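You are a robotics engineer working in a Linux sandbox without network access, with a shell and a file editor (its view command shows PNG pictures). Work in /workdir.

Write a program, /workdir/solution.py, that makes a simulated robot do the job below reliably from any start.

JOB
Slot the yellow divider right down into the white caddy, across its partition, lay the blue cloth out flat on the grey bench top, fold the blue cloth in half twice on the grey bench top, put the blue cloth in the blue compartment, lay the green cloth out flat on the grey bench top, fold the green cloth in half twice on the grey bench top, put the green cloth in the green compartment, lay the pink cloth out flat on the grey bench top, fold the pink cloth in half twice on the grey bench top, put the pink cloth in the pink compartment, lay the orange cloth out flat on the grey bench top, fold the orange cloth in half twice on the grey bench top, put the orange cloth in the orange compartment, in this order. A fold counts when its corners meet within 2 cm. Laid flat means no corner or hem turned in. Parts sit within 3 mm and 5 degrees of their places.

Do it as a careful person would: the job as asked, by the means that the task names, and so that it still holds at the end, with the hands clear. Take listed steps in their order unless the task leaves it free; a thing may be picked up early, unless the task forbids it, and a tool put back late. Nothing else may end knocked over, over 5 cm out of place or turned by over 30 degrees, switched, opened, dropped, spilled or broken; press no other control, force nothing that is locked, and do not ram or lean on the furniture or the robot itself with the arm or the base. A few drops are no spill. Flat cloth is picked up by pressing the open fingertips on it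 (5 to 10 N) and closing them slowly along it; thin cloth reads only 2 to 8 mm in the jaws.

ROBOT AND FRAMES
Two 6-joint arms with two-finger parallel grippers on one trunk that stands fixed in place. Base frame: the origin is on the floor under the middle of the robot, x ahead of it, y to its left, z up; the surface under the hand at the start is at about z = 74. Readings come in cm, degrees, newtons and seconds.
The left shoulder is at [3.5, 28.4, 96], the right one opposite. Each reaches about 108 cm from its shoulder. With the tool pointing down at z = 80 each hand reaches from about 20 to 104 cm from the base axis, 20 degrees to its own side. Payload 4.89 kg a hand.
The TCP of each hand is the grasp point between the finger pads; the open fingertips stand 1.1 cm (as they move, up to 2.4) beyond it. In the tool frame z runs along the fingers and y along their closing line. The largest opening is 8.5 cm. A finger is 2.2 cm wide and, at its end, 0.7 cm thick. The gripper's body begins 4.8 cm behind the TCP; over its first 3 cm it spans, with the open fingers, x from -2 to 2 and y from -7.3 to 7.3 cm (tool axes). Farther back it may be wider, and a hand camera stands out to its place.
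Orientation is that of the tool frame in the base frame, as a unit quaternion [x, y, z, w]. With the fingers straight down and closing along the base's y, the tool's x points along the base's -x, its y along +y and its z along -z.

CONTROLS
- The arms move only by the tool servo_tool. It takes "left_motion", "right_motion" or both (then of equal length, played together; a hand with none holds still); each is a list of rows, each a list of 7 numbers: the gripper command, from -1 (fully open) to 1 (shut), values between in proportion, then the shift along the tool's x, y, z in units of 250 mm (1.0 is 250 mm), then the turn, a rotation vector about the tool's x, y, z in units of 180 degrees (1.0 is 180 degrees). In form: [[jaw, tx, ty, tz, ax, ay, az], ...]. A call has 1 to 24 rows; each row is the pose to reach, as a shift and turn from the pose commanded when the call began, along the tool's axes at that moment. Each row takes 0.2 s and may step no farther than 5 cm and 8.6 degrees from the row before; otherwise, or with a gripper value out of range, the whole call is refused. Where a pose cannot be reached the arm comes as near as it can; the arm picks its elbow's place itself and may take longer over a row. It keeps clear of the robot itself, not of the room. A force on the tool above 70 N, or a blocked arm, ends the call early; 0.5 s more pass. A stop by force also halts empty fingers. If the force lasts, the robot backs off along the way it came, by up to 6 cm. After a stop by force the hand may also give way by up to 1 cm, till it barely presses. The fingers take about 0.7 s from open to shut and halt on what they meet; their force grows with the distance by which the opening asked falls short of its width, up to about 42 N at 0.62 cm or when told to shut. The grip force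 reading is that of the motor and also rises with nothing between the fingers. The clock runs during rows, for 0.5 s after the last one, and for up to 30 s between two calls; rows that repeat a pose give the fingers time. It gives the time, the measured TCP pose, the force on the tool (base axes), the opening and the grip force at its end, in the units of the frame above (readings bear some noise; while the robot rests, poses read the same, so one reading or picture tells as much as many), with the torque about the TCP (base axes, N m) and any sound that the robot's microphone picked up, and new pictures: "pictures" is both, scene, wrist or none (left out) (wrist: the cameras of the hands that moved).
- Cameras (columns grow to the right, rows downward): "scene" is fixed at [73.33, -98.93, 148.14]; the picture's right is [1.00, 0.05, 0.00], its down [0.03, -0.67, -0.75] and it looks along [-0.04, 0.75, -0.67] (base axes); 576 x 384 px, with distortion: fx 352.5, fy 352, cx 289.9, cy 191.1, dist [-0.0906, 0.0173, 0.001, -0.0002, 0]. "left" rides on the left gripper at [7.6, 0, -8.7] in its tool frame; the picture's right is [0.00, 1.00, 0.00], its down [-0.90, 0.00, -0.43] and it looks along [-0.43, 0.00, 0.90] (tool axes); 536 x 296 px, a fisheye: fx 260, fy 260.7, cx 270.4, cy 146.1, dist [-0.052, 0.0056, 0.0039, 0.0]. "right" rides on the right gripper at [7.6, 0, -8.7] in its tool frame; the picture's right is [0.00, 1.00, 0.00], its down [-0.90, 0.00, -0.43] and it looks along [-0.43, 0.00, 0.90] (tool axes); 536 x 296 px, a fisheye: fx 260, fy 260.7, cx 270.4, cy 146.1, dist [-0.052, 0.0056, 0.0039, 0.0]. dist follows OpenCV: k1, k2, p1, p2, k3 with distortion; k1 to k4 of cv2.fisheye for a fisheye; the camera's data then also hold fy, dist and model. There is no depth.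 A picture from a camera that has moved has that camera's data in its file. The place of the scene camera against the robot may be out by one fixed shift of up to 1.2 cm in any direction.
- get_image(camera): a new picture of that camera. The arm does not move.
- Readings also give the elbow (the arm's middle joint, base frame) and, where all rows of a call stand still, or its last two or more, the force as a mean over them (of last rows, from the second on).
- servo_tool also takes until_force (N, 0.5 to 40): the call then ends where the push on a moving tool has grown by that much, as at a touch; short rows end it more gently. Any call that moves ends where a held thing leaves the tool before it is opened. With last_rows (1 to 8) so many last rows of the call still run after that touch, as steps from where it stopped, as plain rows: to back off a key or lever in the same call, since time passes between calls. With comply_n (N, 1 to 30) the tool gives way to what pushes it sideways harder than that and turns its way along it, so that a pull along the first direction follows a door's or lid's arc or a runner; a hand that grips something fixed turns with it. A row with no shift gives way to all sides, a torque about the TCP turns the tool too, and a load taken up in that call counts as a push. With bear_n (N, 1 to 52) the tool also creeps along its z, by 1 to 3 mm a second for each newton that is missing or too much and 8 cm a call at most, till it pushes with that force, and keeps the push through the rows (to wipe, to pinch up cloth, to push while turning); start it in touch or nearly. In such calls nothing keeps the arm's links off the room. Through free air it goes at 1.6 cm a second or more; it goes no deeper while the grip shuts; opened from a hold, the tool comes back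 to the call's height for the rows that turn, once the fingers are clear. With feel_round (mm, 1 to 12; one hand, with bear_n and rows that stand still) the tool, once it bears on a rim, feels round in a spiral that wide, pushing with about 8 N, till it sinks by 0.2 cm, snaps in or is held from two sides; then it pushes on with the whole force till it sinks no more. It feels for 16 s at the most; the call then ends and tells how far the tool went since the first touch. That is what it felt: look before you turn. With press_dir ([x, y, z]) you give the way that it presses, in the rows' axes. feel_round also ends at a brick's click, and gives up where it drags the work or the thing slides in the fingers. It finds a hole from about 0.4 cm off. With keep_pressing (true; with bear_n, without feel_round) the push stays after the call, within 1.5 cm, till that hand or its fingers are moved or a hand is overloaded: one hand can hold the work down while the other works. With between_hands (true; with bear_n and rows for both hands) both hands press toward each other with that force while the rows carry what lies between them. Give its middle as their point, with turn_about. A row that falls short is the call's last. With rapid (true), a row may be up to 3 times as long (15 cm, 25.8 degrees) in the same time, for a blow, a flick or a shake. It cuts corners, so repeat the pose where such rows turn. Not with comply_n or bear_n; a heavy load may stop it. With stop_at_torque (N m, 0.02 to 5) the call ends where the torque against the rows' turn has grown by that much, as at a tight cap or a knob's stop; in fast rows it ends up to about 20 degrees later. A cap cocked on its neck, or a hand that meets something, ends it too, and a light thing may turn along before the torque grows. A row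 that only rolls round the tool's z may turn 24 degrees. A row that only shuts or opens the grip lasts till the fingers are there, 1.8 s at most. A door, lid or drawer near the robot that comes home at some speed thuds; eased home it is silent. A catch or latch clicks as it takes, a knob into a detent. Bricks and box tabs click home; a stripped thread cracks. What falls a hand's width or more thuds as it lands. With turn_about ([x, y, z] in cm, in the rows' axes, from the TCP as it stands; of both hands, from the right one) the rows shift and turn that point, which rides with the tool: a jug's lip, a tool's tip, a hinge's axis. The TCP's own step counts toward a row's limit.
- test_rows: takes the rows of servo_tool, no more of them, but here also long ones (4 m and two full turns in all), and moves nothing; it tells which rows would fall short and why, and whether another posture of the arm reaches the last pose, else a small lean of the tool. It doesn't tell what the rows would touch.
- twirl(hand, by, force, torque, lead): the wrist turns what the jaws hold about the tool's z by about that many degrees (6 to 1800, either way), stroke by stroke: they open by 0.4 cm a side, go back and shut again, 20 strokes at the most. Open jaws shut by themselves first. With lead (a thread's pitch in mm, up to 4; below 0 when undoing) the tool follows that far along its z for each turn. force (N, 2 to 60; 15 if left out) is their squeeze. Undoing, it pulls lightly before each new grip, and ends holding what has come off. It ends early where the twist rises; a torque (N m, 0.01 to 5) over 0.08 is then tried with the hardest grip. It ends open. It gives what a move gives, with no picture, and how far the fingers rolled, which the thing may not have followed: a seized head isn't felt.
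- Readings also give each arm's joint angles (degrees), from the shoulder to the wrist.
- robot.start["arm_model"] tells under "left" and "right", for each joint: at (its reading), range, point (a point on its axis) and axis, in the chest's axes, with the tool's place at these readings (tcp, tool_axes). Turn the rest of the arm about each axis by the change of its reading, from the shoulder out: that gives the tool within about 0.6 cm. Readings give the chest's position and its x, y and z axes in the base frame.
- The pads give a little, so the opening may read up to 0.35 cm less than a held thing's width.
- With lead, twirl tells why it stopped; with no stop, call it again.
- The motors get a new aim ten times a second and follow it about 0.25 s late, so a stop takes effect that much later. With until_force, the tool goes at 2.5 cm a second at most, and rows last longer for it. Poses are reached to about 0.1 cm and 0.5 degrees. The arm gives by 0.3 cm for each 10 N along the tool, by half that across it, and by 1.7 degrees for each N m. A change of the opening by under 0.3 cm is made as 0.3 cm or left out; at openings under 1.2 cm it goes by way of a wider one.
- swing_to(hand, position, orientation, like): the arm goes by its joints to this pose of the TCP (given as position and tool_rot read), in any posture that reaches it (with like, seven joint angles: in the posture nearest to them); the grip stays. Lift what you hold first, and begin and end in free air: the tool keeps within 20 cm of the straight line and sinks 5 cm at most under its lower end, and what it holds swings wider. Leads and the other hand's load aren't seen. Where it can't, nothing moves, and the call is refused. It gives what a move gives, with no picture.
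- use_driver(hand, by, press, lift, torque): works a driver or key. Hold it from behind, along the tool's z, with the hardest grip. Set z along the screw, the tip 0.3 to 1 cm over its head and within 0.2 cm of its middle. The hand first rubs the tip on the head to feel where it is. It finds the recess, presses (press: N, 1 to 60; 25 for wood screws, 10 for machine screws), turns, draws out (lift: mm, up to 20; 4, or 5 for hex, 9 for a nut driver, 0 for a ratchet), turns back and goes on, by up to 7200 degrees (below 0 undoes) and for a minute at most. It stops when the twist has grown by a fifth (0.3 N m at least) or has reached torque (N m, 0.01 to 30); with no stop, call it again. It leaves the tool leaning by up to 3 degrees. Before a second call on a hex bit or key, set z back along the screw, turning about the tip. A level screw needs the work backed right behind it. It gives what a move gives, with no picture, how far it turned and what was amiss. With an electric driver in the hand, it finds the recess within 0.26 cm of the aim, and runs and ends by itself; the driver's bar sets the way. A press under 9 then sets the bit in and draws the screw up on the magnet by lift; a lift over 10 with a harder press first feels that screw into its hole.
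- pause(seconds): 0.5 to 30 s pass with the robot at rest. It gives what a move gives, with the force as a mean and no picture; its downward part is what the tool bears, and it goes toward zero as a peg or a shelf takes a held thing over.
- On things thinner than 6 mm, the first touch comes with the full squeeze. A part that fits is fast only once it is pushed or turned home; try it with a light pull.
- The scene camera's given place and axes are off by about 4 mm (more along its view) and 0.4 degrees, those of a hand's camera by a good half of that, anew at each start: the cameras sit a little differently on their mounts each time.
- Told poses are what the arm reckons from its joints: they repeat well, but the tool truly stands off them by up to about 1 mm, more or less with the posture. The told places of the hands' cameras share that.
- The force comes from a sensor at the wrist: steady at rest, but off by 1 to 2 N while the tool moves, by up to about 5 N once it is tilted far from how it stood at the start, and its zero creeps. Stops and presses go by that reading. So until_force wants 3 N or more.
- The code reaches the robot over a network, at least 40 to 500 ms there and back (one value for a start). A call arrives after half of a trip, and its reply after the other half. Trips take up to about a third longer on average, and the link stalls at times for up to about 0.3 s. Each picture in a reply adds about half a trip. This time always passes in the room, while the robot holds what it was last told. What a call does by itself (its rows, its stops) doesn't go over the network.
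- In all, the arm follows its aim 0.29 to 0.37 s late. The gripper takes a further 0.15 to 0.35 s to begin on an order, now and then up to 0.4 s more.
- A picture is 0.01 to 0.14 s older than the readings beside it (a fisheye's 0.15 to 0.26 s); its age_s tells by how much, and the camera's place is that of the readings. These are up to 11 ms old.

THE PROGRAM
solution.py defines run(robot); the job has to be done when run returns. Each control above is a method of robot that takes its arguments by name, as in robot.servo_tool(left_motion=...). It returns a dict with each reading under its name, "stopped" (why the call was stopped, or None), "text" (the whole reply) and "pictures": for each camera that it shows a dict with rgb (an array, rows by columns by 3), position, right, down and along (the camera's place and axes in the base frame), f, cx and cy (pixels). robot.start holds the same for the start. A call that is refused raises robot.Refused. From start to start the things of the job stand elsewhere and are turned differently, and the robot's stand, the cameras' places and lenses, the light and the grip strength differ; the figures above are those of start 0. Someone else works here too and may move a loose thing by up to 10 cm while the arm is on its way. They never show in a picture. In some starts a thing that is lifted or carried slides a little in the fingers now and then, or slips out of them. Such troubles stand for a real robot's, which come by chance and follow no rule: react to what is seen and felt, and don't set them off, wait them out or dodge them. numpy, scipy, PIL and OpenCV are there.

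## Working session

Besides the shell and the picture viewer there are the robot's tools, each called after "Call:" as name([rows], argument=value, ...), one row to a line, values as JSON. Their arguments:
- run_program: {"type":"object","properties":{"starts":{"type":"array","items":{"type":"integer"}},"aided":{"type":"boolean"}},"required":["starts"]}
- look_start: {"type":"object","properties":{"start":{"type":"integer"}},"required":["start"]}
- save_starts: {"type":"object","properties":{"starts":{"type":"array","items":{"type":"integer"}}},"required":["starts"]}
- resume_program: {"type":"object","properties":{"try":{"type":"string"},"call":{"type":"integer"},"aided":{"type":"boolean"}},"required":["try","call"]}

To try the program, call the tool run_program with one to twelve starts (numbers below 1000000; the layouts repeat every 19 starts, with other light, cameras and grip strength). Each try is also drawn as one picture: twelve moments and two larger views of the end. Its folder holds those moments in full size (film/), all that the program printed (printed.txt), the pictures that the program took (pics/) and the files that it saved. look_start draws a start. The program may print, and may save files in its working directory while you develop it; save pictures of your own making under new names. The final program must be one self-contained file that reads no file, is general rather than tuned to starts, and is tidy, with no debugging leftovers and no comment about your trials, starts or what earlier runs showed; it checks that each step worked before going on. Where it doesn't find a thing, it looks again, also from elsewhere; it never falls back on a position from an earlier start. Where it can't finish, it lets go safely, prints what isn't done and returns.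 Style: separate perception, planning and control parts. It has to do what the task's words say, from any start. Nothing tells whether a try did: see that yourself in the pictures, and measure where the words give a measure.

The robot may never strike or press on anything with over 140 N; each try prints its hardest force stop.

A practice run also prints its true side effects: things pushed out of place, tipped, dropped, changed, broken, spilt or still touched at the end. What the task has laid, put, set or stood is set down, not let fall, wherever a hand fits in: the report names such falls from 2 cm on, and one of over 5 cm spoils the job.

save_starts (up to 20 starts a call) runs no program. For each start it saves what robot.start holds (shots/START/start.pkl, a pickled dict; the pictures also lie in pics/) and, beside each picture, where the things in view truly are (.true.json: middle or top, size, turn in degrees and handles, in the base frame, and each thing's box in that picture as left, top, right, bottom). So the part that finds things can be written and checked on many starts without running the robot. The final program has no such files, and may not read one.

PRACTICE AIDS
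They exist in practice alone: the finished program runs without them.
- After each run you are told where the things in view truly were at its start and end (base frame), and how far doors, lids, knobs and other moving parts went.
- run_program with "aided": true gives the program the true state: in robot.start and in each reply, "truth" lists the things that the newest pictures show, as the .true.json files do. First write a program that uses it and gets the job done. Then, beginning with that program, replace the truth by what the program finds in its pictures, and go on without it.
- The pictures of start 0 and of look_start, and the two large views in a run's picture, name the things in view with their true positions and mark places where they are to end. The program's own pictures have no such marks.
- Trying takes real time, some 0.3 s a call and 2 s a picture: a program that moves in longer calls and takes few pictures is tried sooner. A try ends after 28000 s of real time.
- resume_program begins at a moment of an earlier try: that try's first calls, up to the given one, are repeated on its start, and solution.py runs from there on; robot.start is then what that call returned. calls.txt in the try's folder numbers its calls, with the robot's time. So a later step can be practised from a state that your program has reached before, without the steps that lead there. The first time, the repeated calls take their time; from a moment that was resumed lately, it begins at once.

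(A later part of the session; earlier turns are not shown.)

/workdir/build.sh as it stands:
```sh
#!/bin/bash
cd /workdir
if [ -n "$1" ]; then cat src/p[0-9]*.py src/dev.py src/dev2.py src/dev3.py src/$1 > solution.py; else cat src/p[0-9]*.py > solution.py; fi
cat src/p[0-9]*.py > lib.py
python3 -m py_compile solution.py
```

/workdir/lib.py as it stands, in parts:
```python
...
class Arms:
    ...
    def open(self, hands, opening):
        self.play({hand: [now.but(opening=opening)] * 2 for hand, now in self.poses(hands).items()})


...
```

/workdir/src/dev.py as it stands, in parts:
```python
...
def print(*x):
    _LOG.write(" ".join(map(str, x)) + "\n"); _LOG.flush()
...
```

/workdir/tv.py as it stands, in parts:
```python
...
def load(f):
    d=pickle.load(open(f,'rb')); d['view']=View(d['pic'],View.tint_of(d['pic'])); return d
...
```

```bash
cd /workdir && cat src/dev.py src/dev2.py src/dev3.py src/e12.py src/e13.py && cat mock.py
```

```text
# ---- dev only
import time as _time, pickle as _pickle, traceback as _tb
_LOG = open("log.txt", "w"); _T0 = _time.time(); TRUTH = {}; _N = [0]
def print(*x):
    _LOG.write(" ".join(map(str, x)) + "\n"); _LOG.flush()
np.set_printoptions(precision=2, suppress=True, linewidth=200)
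def which(robot):
    x, y, _ = TRUTH["white cloth caddy"]["centre"]; return round(x - 64), round(y + 42)
def _note(r):
    t = r.get("truth")
    if t:
        for x in (t.get("things") if isinstance(t, dict) else t): TRUTH[x["name"]] = x
class Spy:
    def __init__(s, robot):
        s._r = robot; s.start = robot.start; s.Refused = robot.Refused; _note(robot.start); s.last = robot.start
    def __getattr__(s, name):
        def call(**kw):
            _N[0] += 1
            r = getattr(s._r, name)(**kw); _note(r)
            who = ">".join(f.name for f in _tb.extract_stack()[-7:-1] if f.name not in ("play", "move", "go", "<module>", "_run_code", "_run_module_as_main", "run", "wrapped"))
            if name == "get_image":
                p = r["pictures"][kw["camera"]]
                _pickle.dump(dict(pic=p, cam=kw["camera"], truth=dict(TRUTH), who=who), open(f"v{_N[0]:04d}.pkl", "wb"))
                print(f"  #{_N[0]} {who} {kw['camera']}")
            elif name == "test_rows": print(f"  #{_N[0]} test", len(kw.get("left_motion", [])), r["text"][:300].replace("\n", " | "))
            elif "clock" in r:
                hs = [h for h in HANDS if h + "_motion" in kw]
                extra = [e for e in r["text"].split("chest axes")[-1].split("\n")[1:] if not e.startswith("truth")]
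                print(f"  #{_N[0]} {_time.time()-_T0:.0f}s t={r['clock']} {who}", *[f"| {h[0]} {r[h+'_position']} F{r.get(h+'_mean force', r[h+'_contact_force'])} w{r[h+'_gripper_width']} g{r[h+'_grip_force']}" for h in hs], *([">>", extra] if extra else []))
            return r
        return call
def show(name):
    t = TRUTH.get(name)
    if t: print("TRUE", name, *([t["own_corners"], t["lies_open"], t["top_z"]] if "own_corners" in t else [t["centre"], t["yaw"], t.get("tilt")]))

def dist(name):
    t = TRUTH.get(name + " cloth")
    if not t: return "?"
    c = np.array(t["own_corners"]); return f"{[round(float(norm(c[i, :2] - c[j, :2])), 1) for i, j in ((0, 1), (1, 2), (2, 3), (3, 0), (0, 2), (1, 3))]} {(c[:, 2] - 74).round(1)} {t['lies_open']} top{round(t['top_z'] - 74, 1)}".replace(",", "")
_see = Job.see_cloth
def see_cloth(self, colour, height=48, thickness=0.15, near=None):
    c = _see(self, colour, height, thickness, near); fr = c.frame
    if thickness < 0.3 and c.opened < 0.7: print("SEE", _N[0], colour, thickness, "|", f"t{self.arms.reply['clock']:.0f}", round(c.opened, 2)); return c
    print("SEE", _N[0], colour, thickness, "|", f"t{self.arms.reply['clock']:.0f}", norm(np.roll(fr, -1, 0) - fr).round(1), abs(c.dents(fr)[1]).max().round(1), "| T", dist(colour)); return c
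Job.see_cloth = see_cloth
_choose = Job.choose
def choose(self, plans):
    n = _N[0]; t = _time.process_time(); p = _choose(self, plans)
    print("PLAN", n, repr([(h[0], *[round(float(x), 1) for x in (*q.tips[:2], q.yaw, q.lean)]) for h, q in p.grips.items()]), "|", len(p.grips), f"way{heading(p.track.way):.0f} t{p.tilt} s{p.track.splay:.0f} d{p.drag}", f"tests{_N[0] - n}" * (_N[0] > n + 1)); return p
Job.choose = choose
_pinch = Hands.pinch
def pinch(self, poses, *a, **k):
    r = _pinch(self, poses, *a, **k); print("W", [self.arms.width(h) for h in poses]); return r
Hands.pinch = pinch
_stretch = Hands.stretch
def stretch(self, *a):
    r = _stretch(self, *a); print("SPAN", round(r.track.span, 1)); return r
Hands.stretch = stretch
def vary(): pass
_fold = Hands.fold
def fold(self, plan, *a):
    _fold(self, plan, *a)
    if P.get("peek"):
        track = replace(plan.track, span=max(plan.track.span, 14), splay=0)
        for tilt in (35, 25, 15):
            stage = track.at(7, 3.0, tilt, 2.4)
            if self.reach.allows(stage):
                self.arms.move([stage]); [self.arms.look(h) for h in HANDS]; break
Hands.fold = fold
_AM = {'left': {'at': [10.23, 14.58, 0.0, 92.03, 106.61, 90.01, 10.23], 'range': [[-170.0, 170.0], [-95.0, 112.0], [0.0, 0.0], [2.0, 164.0], [-66.0, 273.0], [-170.0, 170.0], [-175.0, 175.0]], 'point': [[6.0, 42.0, 0.0], [3.55, 28.42, 0.0], [3.55, 28.42, 0.0], [16.41, 39.41, 41.13], [53.37, 32.74, 29.92], [51.12, 20.24, 29.92], [60.96, 18.47, 19.92]], 'axis': [[0.0, 0.0, -1.0], [0.1776, 0.9841, 0.0], [0.0, 0.0, 0.0], [0.1776, 0.9841, 0.0], [-0.1776, -0.9841, 0.0], [0.9841, -0.1776, -0.0001], [0.0001, -0.0003, 1.0]], 'slides': [False, False, False, False, False, False, False], 'tcp': [60.96, 18.47, 5.72], 'tool_axes': [[-1.0, 0.0, 0.0001],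 [0.0, 1.0, 0.0003], [-0.0001, 0.0003, -1.0]]}, 'right': {'at': [-4.86, -7.1, 0.0, 104.7, 97.55, 89.95, -4.87], 'range': [[-170.0, 170.0], [-95.0, 112.0], [0.0, 0.0], [2.0, 164.0], [-66.0, 273.0], [-170.0, 170.0], [-175.0, 175.0]], 'point': [[6.0, -42.0, 0.0], [7.17, -28.25, 0.0], [7.17, -28.25, 0.0], [0.83, -40.86, 42.17], [39.54, -44.15, 36.98], [40.62, -31.49, 36.98], [50.57, -32.33, 26.98]], 'axis': [[0.0, 0.0, 1.0], [0.0846, 0.9964, 0.0], [0.0, 0.0, 0.0], [0.0846, 0.9964, 0.0], [-0.0846, -0.9964, 0.0], [-0.9964, 0.0846, 0.0009], [-0.0009, 0.0009, -1.0]], 'slides': [False, False, False, False, False, False, False], 'tcp': [50.56, -32.32, 12.77], 'tool_axes': [[-1.0, -0.0003, 0.0009], [-0.0003, 1.0, 0.0009], [-0.0009, 0.0009, -1.0]]}}
def resumed(robot):
    robot = Spy(robot); robot.start = dict(robot.start)
    robot.start.setdefault("arm_model", _AM); robot.start.setdefault("pictures", {})
    job = Job(robot)
    job.arms.look("scene")
    job.caddy = Placed(at_height(np.array(TRUTH["grey bench top"]["top"]) - [6, 29.3, 0], 74.37), 0.0); job.reach.bench_z = 73.92
    return job
def run(robot):
    robot = Spy(robot); job = Job(robot); r = np.random.default_rng(int(robot.start["pictures"]["scene"]["rgb"].sum()))
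    P.update(tries=5, peek=True)
    job.slot_divider(job.survey())
    job.look_down((60, 0), 50)
    for colour in CLOTHS:
        P.update(drag1=[4.2, 8][r.integers(2)], splay2=[0, 16][r.integers(2)])
        try:
            job.put_away(colour); print("SEE", _N[0], colour, 1.0, "| DONE | T", dist(colour))
        except Trouble as t:
            print("VAR TROUBLE", t); job.hands.let_go()
        except Exception: print("VAR", _tb.format_exc()[-300:]); return
def run(robot):
    job = resumed(robot); colour = "blue"; A = job.arms; H = job.hands
    c = np.array(TRUTH["blue cloth"]["centre"])
    cloth = job.see_cloth(colour, 42, 0.4, c[:2]); spot = work_spot(job.bench, colour, job.reach)
    P.update(inset2=1.7, w2=5.5, tilt2=0)
    plan = replace(job.choose(second_folds(cloth, spot)), free=10.4, height=0.6, drag=8); way = plan.track.way
    def film(hs=HANDS): [A.look(h) for h in hs]; print("VAR FILM", _N[0], (np.array(TRUTH["blue cloth"]["own_corners"]) - np.mean([p.tips for p in A.poses(hs).values()], 0)).round(1).tolist(), [(A.width(h), A.reply[h + "_grip_force"]) for h in hs])
    by = plan.grips["left"].yaw - plan.track.yaws["left"]
    line = plan.track.moved(at_height(np.mean([p.tips for p in plan.grips.values()], 0), job.z), by, -0.7)
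    H.travel(*(line.at(0, h, 0, 5.5) for h in (1.2, 0.7, 0.45)))
    A.move([line.at((5.5 - w) / 2, 0.45, 0, w) for w in (5.5, 5.5, 5, 4.4, 3.8, 3.2, 2.6, 2, 1.4)] + [line.at(2.5, 0.45, 0, 0)] * 2, bear_n=6); film()
    A.move(H.lifts(HANDS, 0.25, 0.3, 0.35, 0.5, 3))
    A.follow(plan.ascent(job.reach), step=2.7); film()
    A.follow(plan.descent(), step=2.7); film()
    A.open(HANDS, 2.4); A.follow([plan.retreat(2.4)], step=2); film()
    cloth = job.see_cloth(colour, 30, 0.7, spot[:2])
    t = Track(plan.track.origin, way, {"right": plan.track.yaws["right"]}); r = ["right"]
    H.travel(*(t.at(-0.6 + 2.4, h, 5, 4.8) for h in (1.5, 0.6, 0.2)))
    A.move([t.at(-0.6 + w / 2, 0.2, 5, w) for w in (4.8, 4.8, 4.8, 4.2, 3.6, 3, 2.5, 2, 1.4)], bear_n=5); film(r)
    A.play({"right": [t.at(-0.3, 0.2, 5, 0)["right"]] * 3}); film(r)
    p = Laying(t.at(0, 0), t, 10.3, 6, 0, 0.7)
    A.follow([t.at(-4, p.free), p.hanging()], step=2.7); film(r)
    H.lay(p)
    job.see_cloth(colour, 30, 0.7, spot[:2])
"""Kinematic stand-in for the robot: runs solution.py to catch coding slips."""
import sys,os,pickle,copy,runpy,numpy as np,cv2
from scipy.spatial.transform import Rotation as R
S=int(sys.argv[1]); start=pickle.load(open(f'/workdir/shots/{S}/start.pkl','rb'))
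OFF=np.array([(0,0),(0,5),(-5,0),(-15,0),(-10,0),(-5,0),(0,10),(5,0),(0,5),(-10,5),(0,0),(0,-5),(-10,0),(5,5),(5,5),(-5,0),(-10,5),(-10,-5),(5,-10)][S])
os.makedirs('/tmp/mock',exist_ok=True); os.chdir('/tmp/mock'); sys.path.insert(0,'/workdir'); import solution as L
rng=np.random.default_rng(S)
COL=dict(blue=(70,105,185),green=(75,150,95),pink=(205,125,155),orange=(200,105,55),yellow=(200,150,30))
cad=np.array([64,-42])+OFF; W={'div':L.Placed(np.r_[cad+[0,21],77.2],0.)}
cl={c:L.rectangle(np.array(p)+OFF,a,19,11) for c,p,a in(('blue',(55,20),80),('green',(76,32),30),('pink',(86,10),70),('orange',(87,-11),100))}
def render(pic):
    v=L.View.__new__(L.View); v.data=pic; v.place(np.zeros(6)); im=np.full((pic['rgb'].shape[0]*3,pic['rgb'].shape[1]*3,3),60,np.uint8)
    def poly(P,c,hull=False):
        Q=np.vstack([np.linspace(a,b,40) for a,b in zip(P,np.roll(P,-1,0))]); cv2.fillPoly(im,[np.round((v.project(Q)*3+1)*8).astype(np.int32)],c,cv2.LINE_8,3)
    poly(L.at_height(L.rectangle(np.array([78,0])+OFF,0,70,140),74),(180,180,180))
    for c,m in L.LABELS.items():
        poly(L.at_height(L.rectangle(cad+m,0,13,13),74.45),COL[c]); poly(L.at_height(L.rectangle(cad+m,0,1.5,7),74.45),(200,200,200))
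    poly(L.at_height(L.rectangle(cad+[0,21],0,22,5),74.5),(50,50,50))
    for c,P in cl.items(): poly(L.at_height(P,74.2),COL[c])
    B=W['div'].to_base(L.BOX_CORNERS*L.DIVIDER_SIZE)
    for f in((0,1,5,4),(2,3,7,6),(1,3,7,5)): poly(B[list(f)],COL['yellow'])
    return cv2.resize(im,None,fx=1/3,fy=1/3,interpolation=cv2.INTER_AREA)
class Robot:
    class Refused(Exception): pass
    def __init__(s):
        s.shut={}; s.r=dict(start); s.start=start; s.Rm={h:R.from_quat(start[h+'_tool_rot']).as_matrix() for h in L.HANDS}
        start['truth']=[dict(name='white cloth caddy',centre=[*cad,76],yaw=0)]
        for p in start['pictures'].values(): p['rgb']=render(p)
    def servo_tool(s,**k):
        r=dict(s.r); r['stopped']=None; r['pictures']={}; n=set()
        for h in L.HANDS:
            if h+'_motion' not in k: continue
            rows=np.array(k[h+'_motion']); n.add(len(rows)); assert 1<=len(rows)<=24 and len(n)==1 and abs(rows[:,0]).max()<=1
            p0,R0=np.array(r[h+'_position']),s.Rm[h]; pp,Rp=p0,R0; j=list(r[h+'_joint angles'])
            for row in rows:
                p=p0+R0@row[1:4]*25; Rn=R0@R.from_rotvec(row[4:]*np.pi).as_matrix(); rv=R.from_matrix(Rp.T@Rn).as_rotvec(degrees=True)
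                assert np.linalg.norm(p-pp)<=5 and (np.linalg.norm(rv)<=8.6 or np.linalg.norm(rv[:2])<1e-3 and abs(rv[2])<24),(p-pp,rv)
                assert not(row[0]<1 and s.shut.get(h) and p[2]>83 and 'force' not in str(s.r.get('stopped')) and s.shut[h]=='pinch'),'opened in the air'
                s.shut[h]=row[0]==1 and ('pinch' if 'bear_n' in k and rows[0,0]<1 else s.shut.get(h) or 1)
                j[-1]+=L.SIDE[h]*L.wrap(L.heading(Rn[:,0])-L.heading(Rp[:,0])); pp,Rp=p,Rn
            s.Rm[h]=Rp; r[h+'_position']=pp.round(2).tolist(); r[h+'_tool_rot']=R.from_matrix(Rp).as_quat().tolist(); r[h+'_joint angles']=j
            r[h+'_gripper_width']=max((1-rows[-1,0])*4.25,0.4)
        r['clock']=round(r['clock']+0.2*len(rows)+0.9,1)
        if k.get('until_force') in (4,8.5): r['right_position'][2]+=1; r['stopped']='force'
        if k.get('until_force')==3 and len(k)==3: r['stopped']='force'
        s.r=r; return r
    def test_rows(s,**k): assert len(k['left_motion'])<=24; return dict(text='ok',stopped=None)
    def pause(s,seconds): return s.r
    def get_image(s,camera):
        p=dict(start['pictures'][camera])
        if camera!='scene':
            M=s.Rm[camera]; p.update(position=s.r[camera+'_position']+M@[7.6,0,-8.7],right=M@[0,1,0],down=M@[-.903,0,-.43],along=M@[-.43,0,.903])
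        p['rgb']=render(p); return dict(pictures={camera:p})
def hook(name,f):
    o=getattr(L.Hands,name)
    def w(self,*a,**k): r=o(self,*a,**k); f(*a); return r
    setattr(L.Hands,name,w)
def put(p,back,l,w,c=None):
    t=p.track; m=np.mean([g.xy for g in p.grips.values()],0); c=max(cl,key=lambda c:L.depth_inside(cl[c],m))
    cl[c]=L.rectangle(t.origin[:2]-back*t.way,L.heading(t.way),l,w); W['c']=c
hook('spread',lambda p:put(p,p.free-12.7,*([rng.choice([25.3,22.7]),25.3] if len(p.grips)==2 else [24,14])))
hook('fold',lambda p,*a:put(p,p.free-5.7,12.7+3*(rng.random()<0.2*(len(sys.argv)>2)),25.3 if p.track.span>15 else 12.7))
hook('stow',lambda p,*a:put(p,p.free-6,12.7,12.7))
hook('slot',lambda *a:W.update(div=L.Placed(np.r_[cad,77.0],0.)))
def stroked(t,*a):
    if 'c' in W and 540<abs(L.area(cl[W['c']])) and rng.random()<0.4: cl[W['c']]=L.rectangle(cl[W['c']].mean(0),0,25.3,25.3)
hook('stroke',stroked)
rb=Robot(); L.run(rb); print('clock',rb.r['clock'])
```

```bash
cd /workdir && cat sheet.py ed.py film.py z.py peek.py t8.py t10.py && ls runs | tail -30 && nproc
```

```text
import sys,ast
from tv import *
run=sys.argv[1]; cols=int(sys.argv[2]) if len(sys.argv)>2 else 9; only=sys.argv[3].split(',') if len(sys.argv)>3 else None; T=[]
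quiet=len(sys.argv)>4
for d in sorted(glob.glob(f'runs/{run}' if 'start' in run else f'runs/{run}_*')):
    if not quiet: print('\n==',d[5:],end='')
    L=open(d+'/log.txt').read().split('\n'); plans={int(l.split()[1]):ast.literal_eval(l.split(' ',2)[2].split('|')[0]) for l in L if l.startswith('PLAN')}
    for l in L:
        if l.startswith('  #') or not l: continue
        if l.startswith('PLAN'): l='>'+l.split('|')[1]
        if not quiet: print(('\n' if l.startswith(('SEE','VAR')) else '')+' '.join(l.replace(',','').split()).replace('[ ','[').replace('SEE ',''),end=' ')
        if l.startswith('SEE'):
            _,n,cl,th=l.split()[:4]; n=int(n); th=float(th)
            if only and str(th) not in only and cl not in only: continue
            f=f'{d}/v{n:04d}.pkl'; x=load(f); t=x['truth'].get(cl+' cloth')
            c=find_cloth(x['view'],cl,74+th,t['centre'] if t else x['view'].position,CAD(x['truth']) if th<1 else None)
            half=20 if th<.3 else 15 if th<.6 else 10
            top=TopView(x['view'],74+th,c.middle if c else x['view'].position,half,half/110); im,px=draw(top)
            for k,p in enumerate(t['own_corners'] if t else []): cv2.circle(im,px(p),3,(0,255,255) if p[2]<74.9 else (255,255,0),1)
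            if c and th<.3:
                for k in c.corners():
                    if k.promise>0.05: cv2.putText(im,f"{k.promise*100:.0f}",px(k.tip),0,0.4,(0,0,200),1)
            for h,a,b,yaw,_ in plans.get(n,[]): cv2.polylines(im,[np.array([px(q) for q in rectangle((a,b),yaw,2.2,4)])],True,(255,255,255))
            cv2.putText(im,f"{d.split('start')[1]}#{n}",(2,11),0,0.45,(0,0,255),1); T.append(im)
if T: mont(T,'v/a.png',cols,1)
def sub(f,*pairs):
    s=open(f).read()
    for a,b in pairs:
        assert a in s,(f,a); s=s.replace(a,b)
    open(f,'w').write(s)
def between(f,a,b,new):
    s=open(f).read(); i=s.index(a); j=s.index(b,i) if b else len(s); open(f,'w').write(s[:i]+new+s[j:])
import sys,re
from tv import *
d=glob.glob(f'runs/{sys.argv[1]}*')[0]; T={'left':[],'right':[]}
for l in open(d+'/log.txt'):
    m=re.match(r'  #(\d+) \S*film>look (left|right)',l)
    if m:
        x=pickle.load(open(f'{d}/v{int(m[1]):04d}.pkl','rb')); im=x['pic']['rgb'][20:,120:420,::-1].astype(np.float32)
        T[m[2]].append(np.clip(255*(im/np.percentile(im,99))**0.8,0,255).astype(np.uint8).copy())
mont(T['left']+T['right'],'v/a.png',6,1)
import sys,pickle,glob,numpy as np,cv2
from mont import mont
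T=[]
for a in sys.argv[2:]:
    r,ns=a.split(':'); d=glob.glob(f'runs/{r}*')[0]
    for n in ns.split(','):
        x=pickle.load(open(f'{d}/v{int(n):04d}.pkl','rb')); im=x['pic']['rgb'][110:230,225:325,::-1].astype(np.float32)
        im=cv2.resize(np.clip(255*(im/np.percentile(im,97))**0.65,0,255).astype(np.uint8),None,fx=3,fy=3,interpolation=cv2.INTER_CUBIC)
        cv2.putText(im,f"{r}#{n}",(2,14),0,0.5,(0,0,255),1); T.append(im)
mont(T,'v/a.png',int(sys.argv[1]),1)
import sys,re
from tv import *
run=sys.argv[1]; th=sys.argv[2]; T=[]
for d in sorted(glob.glob(f'runs/{run}' if 'start' in run else f'runs/{run}_*')):
    L=open(d+'/log.txt').read().split('\n'); last=[]
    for l in L:
        m=re.match(r'  #(\d+) \S*(fold|peek)>look (left|right)',l)
        if m: last.append(int(m[1]))
        if l.startswith('SEE'):
            _,n,cl,t=l.split()[:4]
            if t==th and last:
                for k in last+[int(n)]:
                    x=load(f'{d}/v{k:04d}.pkl'); tr=x['truth'][cl+' cloth']; v=x['view']; c=np.array(tr['centre'])
                    a=unit(c-v.position); r=unit(np.cross(a,[0,0,1] if k!=int(n) else [1,0,0])); dn=np.cross(a,r); half=10 if th>'0.5' else 16
                    g=np.linspace(-half,half,220); pts=c+g[None,:,None]*r+g[30:190,None,None]*dn
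                    im=np.clip(v.sample(v.project(pts))[...,::-1]*200,0,255).astype(np.uint8).copy()
                    for p in tr['own_corners']:
                        q=p-v.position; q=q*norm(c-v.position)/(q@a); cv2.circle(im,(int(110+q@r*110/half),int(80+q@dn*110/half)),2,(0,255,255),1)
                    cv2.putText(im,f"{d.split('start')[1]}#{k}",(2,11),0,0.45,(0,0,255),1); T.append(im)
            last=[]
mont(T,'v/a.png',9,1)
import sys,ast
from tv import *
for run in sys.argv[1:]:
  for d in sorted(glob.glob(f'runs/{run}_*')):
    L=open(d+'/log.txt').read().split('\n'); way=None; W=''
    for l in L:
        if l.startswith('PLAN'): way=float(l.split('way')[1].split()[0]); pl=l; grips=ast.literal_eval(l.split(' ',2)[2].split('|')[0])
        if l.startswith('W '): W=l
        if l.startswith('SEE'):
            _,n,cl,th=l.split()[:4]; th=float(th)
            if th<.3: continue
            x=load(f'{d}/v{int(n):04d}.pkl'); t=x['truth'].get(cl+' cloth'); c=np.array(t['own_corners']); m=np.array(t['centre'])
            if th==0.4:
                u=direction(way); q=np.c_[(c[:,:2]-m[:2])@u,(c[:,:2]-m[:2])@leftward(u),c[:,2]-74]
                print(d[-3:],cl,'F1',W,' '.join(f'({a:.1f} {b:.1f} {z:.1f})' for a,b,z in q)); c1=c
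            elif th==0.7:
                u=direction(way); q=np.c_[(c[:,:2]-m[:2])@u,(c[:,:2]-m[:2])@leftward(u),c[:,2]-74]
                g=np.array([p[1:3] for p in grips]); e=unit(g[0]-g[1]); 
                print('        F2',W,' '.join(f'({a:.1f} {b:.1f} {z:.1f})' for a,b,z in q),' len from pinch',abs(cross(e,c1[:,:2]-g.mean(0))).round(1),'open side', 'L' if (c1[:,:2].mean(0)-g.mean(0))@e>0 else 'R')
            else: print('        ST',' '.join(f'({a:.1f} {b:.1f} {z:.1f})' for a,b,z in c-[m[0],m[1],74]))
import sys
from tv import *
T=[]
for run in sys.argv[1:]:
  for d in sorted(glob.glob(f'runs/{run}_*')):
    for l in open(d+'/log.txt'):
        if l.startswith('SEE') and l.split()[3]=='1.0':
            _,n,cl,th=l.split()[:4]; x=load(f'{d}/v{int(n):04d}.pkl'); t=x['truth'][cl+' cloth']
            top=TopView(x['view'],74.6,x['truth'][cl+' compartment']['top'],9.5,0.07); im,px=draw(top)
            for p in t['own_corners']: cv2.circle(im,px(p),2,(0,255,255),1)
            cv2.putText(im,f"{d.split('start')[1]}#{n}",(2,11),0,0.45,(0,0,255),1); T.append(im)
mont(T,'v/a.png',7,1)
012_start100
012_start101
012_start102
012_start103
012_start104
012_start98
013_start100
013_start101
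013_start102
013_start103
013_start104
013_start98
014_start117
014_start119
014_start120
014_start121
014_start122
014_start123
015_start133
015_start134
015_start135
015_start137
015_start144
015_start146
016_start134
017_start133
018_start134
019_start134
020_start134
021_start134
2
```

View /workdir/start0/pics/000_scene.png

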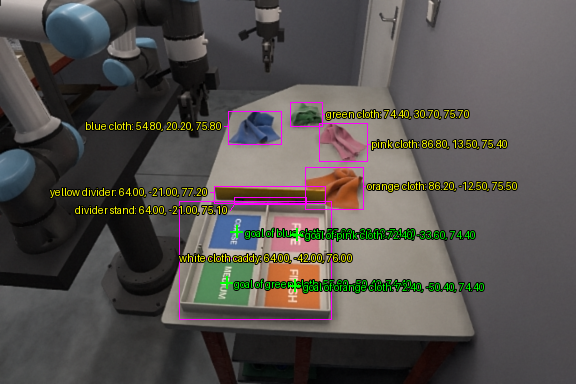

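```bash
cd /workdir && cat tv.py && ./build.sh && python3 sheet.py 015 9 0.15 q && python3 -c "
import pickle,glob
x=pickle.load(open(sorted(glob.glob('runs/015_start134/v*.pkl'))[-1],'rb'))
for k,v in x['truth'].items(): print(k, {a:b for a,b in v.items() if a not in('name','box')})
" | cut -c1-420
```

```text
import sys,pickle,glob,numpy as np,cv2
from lib import *
from mont import mont
def load(f):
    d=pickle.load(open(f,'rb')); d['view']=View(d['pic'],View.tint_of(d['pic'])); return d
def draw(top,sc=1):
    im=np.clip(top.rgb[::-1,::-1,::-1]*190,0,255).astype(np.uint8).copy()
    im=cv2.resize(im,None,fx=sc,fy=sc,interpolation=cv2.INTER_CUBIC); n=top.rgb.shape[0]
    px=lambda p:(int((n-1-(p[1]-top.origin[1])/top.cell)*sc),int((n-1-(p[0]-top.origin[0])/top.cell)*sc))
    return im,px
def tile(f,cl,half=20,cell=0.125,z=74.5):
    d=load(f); t=d['truth'][cl+' cloth']
    top=TopView(d['view'],z,t['centre'],half,cell); im,px=draw(top)
    for k,c in enumerate(t['own_corners']):
        cv2.circle(im,px(c),3,(0,255,255),1); cv2.putText(im,f"{k}:{c[2]-74:.1f}",px(c),0,0.4,(0,255,255),1)
    cv2.putText(im,f[5:-4],(2,10),0,0.4,(255,255,255),1)
    return im
CAD=lambda t: rectangle(t['white cloth caddy']['centre'],0,35,35) if 'white cloth caddy' in t else None
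def ctile(f,cl,half=16,cell=0.12,d=None,label=None):
    d=d or load(f); t=d['truth'][cl+' cloth']
    c=find_cloth(d['view'],cl,74.15,t['centre'],CAD(d['truth']))
    top=TopView(d['view'],74.15,c.middle if c else t['centre'],half,cell); im,px=draw(top)
    for k,p in enumerate(t['own_corners']):
        cv2.circle(im,px(p),4,(0,255,255) if p[2]<74.9 else (255,255,0),1)
    if c:
        for p in c.outline[::3]: cv2.circle(im,px(p),0,(0,0,0),1)
        for k in c.corners():
            if k.promise>0.03:
                for w in (k.ahead,k.behind): cv2.line(im,px(k.tip),px(k.tip+2.5*w),(0,0,255),1)
                cv2.putText(im,f"{k.promise*100:.0f}",px(k.tip),0,0.45,(0,0,200),1)
    cv2.putText(im,label or f[5:-4]+('' if c and c.whole else ' CUT'),(2,10),0,0.4,(0,0,0),1)
    return im
yellow divider {'centre': [63.8, -37.0, 77.0], 'size': [0.4, 33.0, 5.2], 'yaw': -90.0, 'tilt': 0, 'foot_top_z': [74.4, 79.6]}
blue cloth {'centre': [55.7, -28.6, 74.9], 'corners': [[49.4, -33.5, 76.3], [60.9, -35.8, 74.5], [63.3, -23.8, 74.8], [49.2, -22.4, 75.4]], 'top_z': 76.6, 'own_corners': [[61.8, -22.8, 75.0], [61.4, -23.1, 74.5], [63.3, -23.8, 74.8], [61.4, -22.8, 74.6]], 'lies_open': 0.27}
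grey bench top {'top': [70.0, -7.7, 74.0], 'size': [97.0, 54.0], 'yaw': -90.0}
blue compartment {'top': [55.4, -28.6, 74.4], 'size': [16.0, 16.0], 'yaw': -90.0}
green cloth {'centre': [49.5, -2.7, 74.2], 'corners': [[39.4, -2.7, 73.1], [55.0, -12.9, 74.4], [63.7, 2.8, 74.2], [41.4, 8.0, 71.2]], 'top_z': 76.2, 'own_corners': [[41.4, 8.0, 71.2], [49.3, -5.1, 74.1], [63.7, 2.8, 74.2], [59.1, -7.4, 75.1]], 'lies_open': 0.42}
green compartment {'top': [55.5, -45.4, 74.4], 'size': [16.0, 16.0], 'yaw': -90.0}
pink cloth {'centre': [56.2, 26.7, 74.8], 'corners': [[43.6, 27.2, 74.4], [65.3, 16.8, 74.1], [65.1, 31.0, 74.5], [43.0, 32.2, 74.5]], 'top_z': 76.6, 'own_corners': [[61.0, 34.7, 74.1], [65.3, 16.8, 74.1], [65.1, 31.0, 74.5], [45.1, 32.1, 75.8]], 'lies_open': 0.38}
pink compartment {'top': [72.2, -28.5, 74.4], 'size': [16.0, 16.0], 'yaw': -90.0}
orange cloth {'centre': [72.8, -45.0, 75.0], 'corners': [[65.6, -39.5, 76.3], [66.8, -51.8, 74.9], [79.8, -50.6, 76.5], [80.4, -39.8, 76.6]], 'top_z': 77.2, 'own_corners': [[77.3, -38.4, 74.5], [77.1, -39.2, 76.1], [80.4, -39.8, 76.6], [77.7, -38.7, 74.5]], 'lies_open': 0.28}
orange compartment {'top': [72.3, -45.3, 74.4], 'size': [16.0, 16.0], 'yaw': -90.0}
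white cloth caddy {'centre': [63.9, -37.0, 76.0], 'size': [34.0, 34.0, 4.0], 'yaw': -90.0, 'tilt': 0, 'foot_top_z': [74.0, 78.0]}
divider stand {'centre': [64.0, -16.0, 75.1], 'size': [5.0, 22.0, 2.2], 'yaw': -90.0, 'tilt': 0, 'foot_top_z': [74.0, 76.2]}
```

View /workdir/v/a.png

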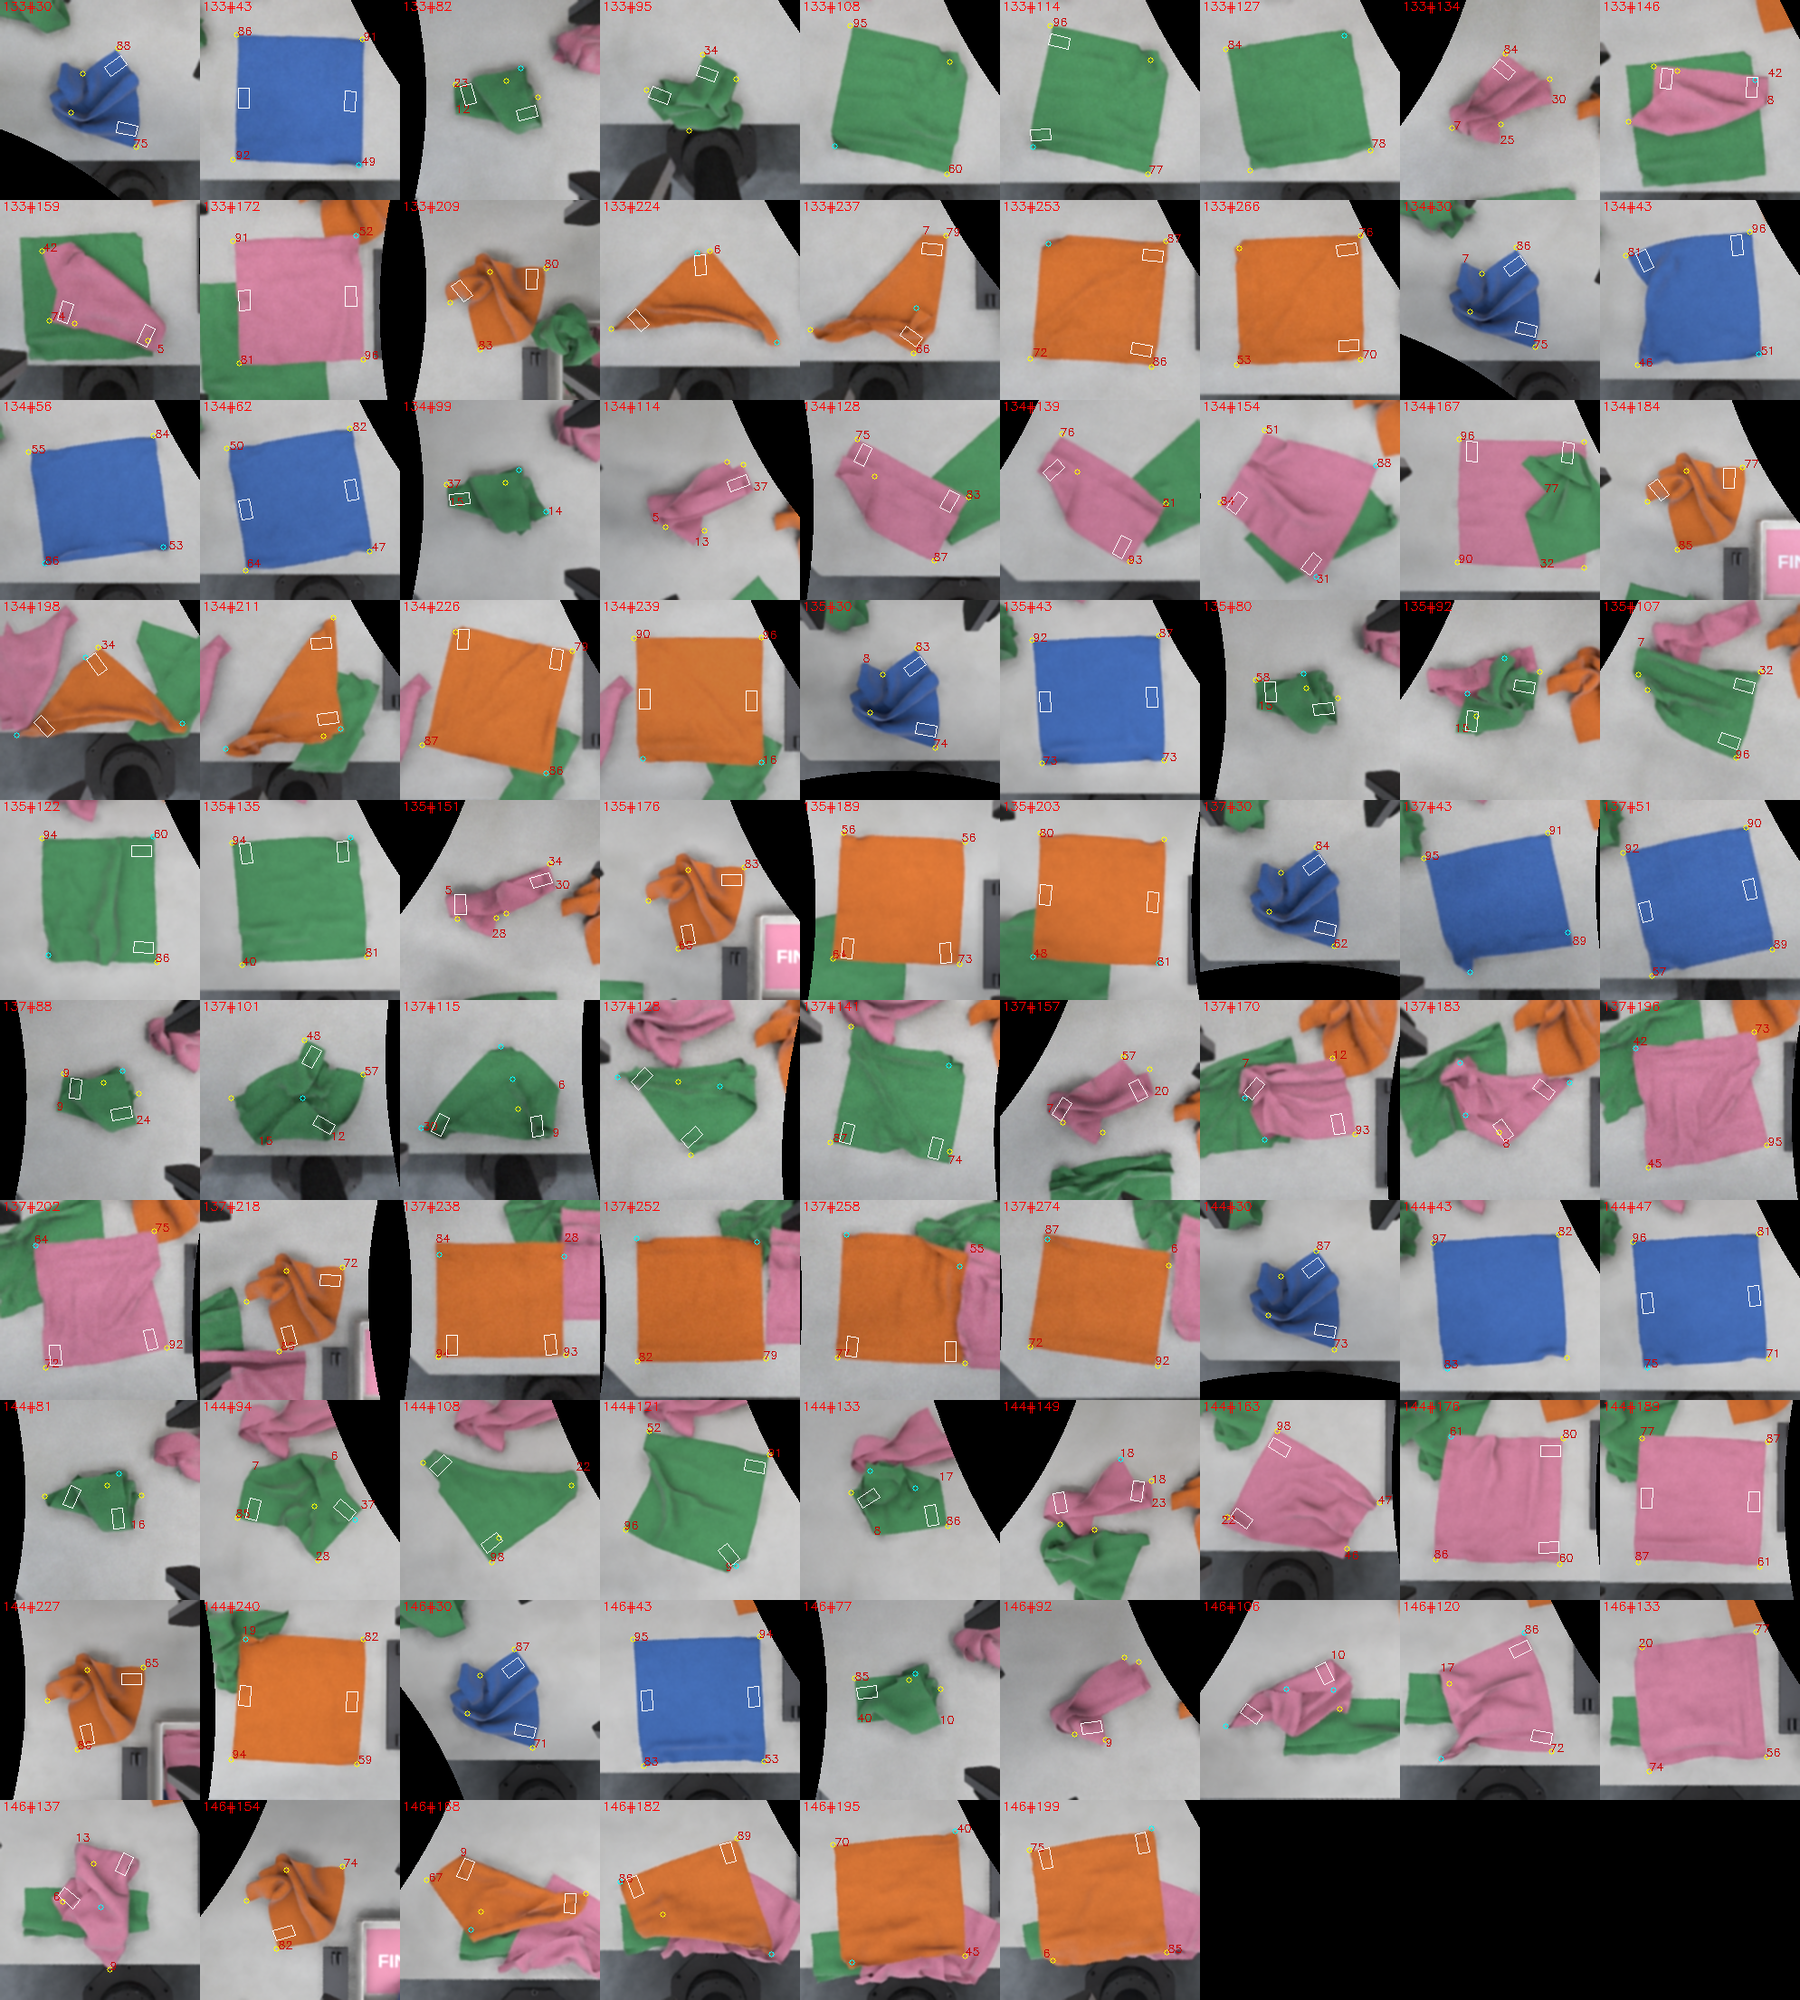

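```bash
cd /workdir && ls runs/015_start134 | grep -v '^v0' && grep -h -B1 "TROUBLE" runs/015_*/log.txt | cut -c1-260 | grep -v '^--' | grep -v "look " | head -40; grep -h -o ">> .*" runs/01[3-5]_*/log.txt | sed 's/[0-9.-]\+/N/g' | sort | uniq -c | sort -rn | cut -c1-260 | head -20
```

```text
calls.txt
film
film.png
log.txt
pics
printed.txt
solution.py
  #129 904s t=349.3 put_away>lay_flat>stroke>follow | r [49.88, -2.25, 75.43] F[0.7, 2.2, 6.6] w8.53 g0.1
VAR TROUBLE it would not lie flat
  #277 2160s t=781.3 lay_flat>spread>stroke>follow | l [53.97, 11.8, 75.45] F[0.7, 0.8, 5.3] w8.53 g1.7 | r [53.97, -7.75, 75.45] F[1.5, 0.2, 6.2] w8.56 g0.4
VAR TROUBLE it would not lie flat
  #110 778s t=321.5 look_down>look_from>travel>follow | l [46.03, 50.31, 102.94] F[-0.87, 0.45, -0.25] w8.51 g0.0 | r [61.52, 2.8, 111.42] F[1.13, 0.35, -0.03] w8.51 g0.0
VAR TROUBLE a hand fell short of its goal
W [0.0, 0.36]
VAR TROUBLE the fingers hold nothing
  #179 1378s t=539.6 lay_flat>spread>stroke>follow | l [49.53, 29.49, 75.45] F[2.2, -1.4, 9.0] w8.57 g0.3 | r [49.47, -3.45, 75.6] F[1.9, 0.0, 5.7] w8.51 g0.2
VAR TROUBLE it would not lie flat
  #85 623s t=217.5 put_away>lay_flat>spread>follow | l [76.58, 17.23, 100.41] F[-4.2, -34.7, -0.8] w0.44 g38.5 | r [76.64, 4.8, 100.65] F[3.9, 35.2, 0.1] w0.31 g39.0
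VAR TROUBLE a hand fell short of its goal
  #146 1034s t=375.2 lay_flat>spread>stroke>follow | l [48.38, 20.13, 75.48] F[1.1, 0.1, 2.5] w8.53 g0.9 | r [48.56, 0.88, 75.37] F[2.2, -1.4, 9.2] w8.57 g0.4
VAR TROUBLE it would not lie flat
VAR TROUBLE the pink cloth is nowhere to be seen
  #152 1123s t=385.7 lay_flat>spread>stroke>follow | l [62.06, 19.01, 75.49] F[-1.1, 0.3, 5.5] w8.52 g0.2 | r [62.13, -0.08, 75.46] F[-1.7, -0.4, 5.6] w8.52 g0.1
VAR TROUBLE it would not lie flat
  #213 1694s t=560.0 lay_flat>spread>stroke>follow | l [59.56, 7.98, 75.48] F[-1.8, 0.3, 4.0] w8.52 g0.6 | r [59.57, -12.08, 75.4] F[-3.0, -0.4, 9.9] w8.56 g0.7
VAR TROUBLE it would not lie flat
  #228 1817s t=595.5 spread>stroke>travel>follow | l [62.87, 32.02, 83.29] F[-3.1, -0.4, 2.6] w1.52 g0.1 | r [62.84, 11.82, 81.61] F[-0.4, 3.2, -1.3] w1.52 g0.1
VAR TROUBLE a hand fell short of its goal
  #278 2140s t=716.0 put_away>lay_flat>stroke>follow | l [63.17, 31.97, 75.48] F[-0.5, 0.5, 1.4] w8.52 g0.8
VAR TROUBLE it would not lie flat
  #127 906s t=336.4 put_away>lay_flat>spread>follow | l [79.75, 11.09, 96.79] F[-0.4, 0.2, -0.3] w0.2 g44.1 | r [76.06, -2.95, 96.88] F[-0.2, 0.1, -0.1] w0.0 g35.2 >> ['stopped in row 16 (right hand): the held thing left the tool; the commanded pose is now the
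VAR TROUBLE stopped in row 16 (right hand): the held thing left the tool; the commanded pose is now the measured one
  #144 1073s t=387.0 lay_flat>spread>stroke>follow | l [71.55, 13.02, 75.79] F[-1.0, 0.3, 1.2] w8.48 g0.0 | r [71.53, -2.92, 75.35] F[-4.5, -1.1, 9.4] w8.52 g1.2
VAR TROUBLE it would not lie flat
  #88 600s t=236.8 look_down>look_from>travel>follow | l [45.7, 50.21, 102.95] F[-0.46, 0.59, 0.06] w8.53 g0.1 | r [64.01, -3.22, 111.42] F[-0.14, -0.71, 0.91] w8.53 g0.1
VAR TROUBLE a hand fell short of its goal
  #148 1076s t=412.3 lay_flat>spread>stroke>follow | l [55.03, 12.47, 75.41] F[2.3, 0.7, 7.3] w8.53 g0.2 | r [55.02, -7.46, 75.39] F[1.2, -0.2, 4.6] w8.53 g0.5
VAR TROUBLE it would not lie flat
  #210 1591s t=589.9 lay_flat>spread>stroke>follow | l [52.97, 16.24, 75.43] F[1.5, 0.6, 5.3] w8.53 g0.5 | r [52.99, -3.27, 75.47] F[2.0, -0.7, 7.9] w8.55 g1.4
VAR TROUBLE it would not lie flat
     42 >> ["stopped in row N (right hand): the force on the tool changed by as much as was asked; the commanded pose now lies on the row's line, as far along as the tool got"]
     39 >> ["stopped in row N (left hand): the force on the tool changed by as much as was asked; the commanded pose now lies on the row's line, as far along as the tool got"]
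      6 >> ['stopped in row N (right hand): the held thing left the tool; the commanded pose is now the measured one']
      5 >> ['stopped in row N (left hand): the held thing left the tool; the commanded pose is now the measured one']
```

```bash
cd /workdir && sed -n 1,100p runs/015_start135/log.txt | cut -c1-95 | awk '{print $1,$2,$3,$4}' | grep -v "^VAR\|^TRUE" | paste - - | column -t | cut -c1-190 | head -48
```

```text
bash: column: command not found
```

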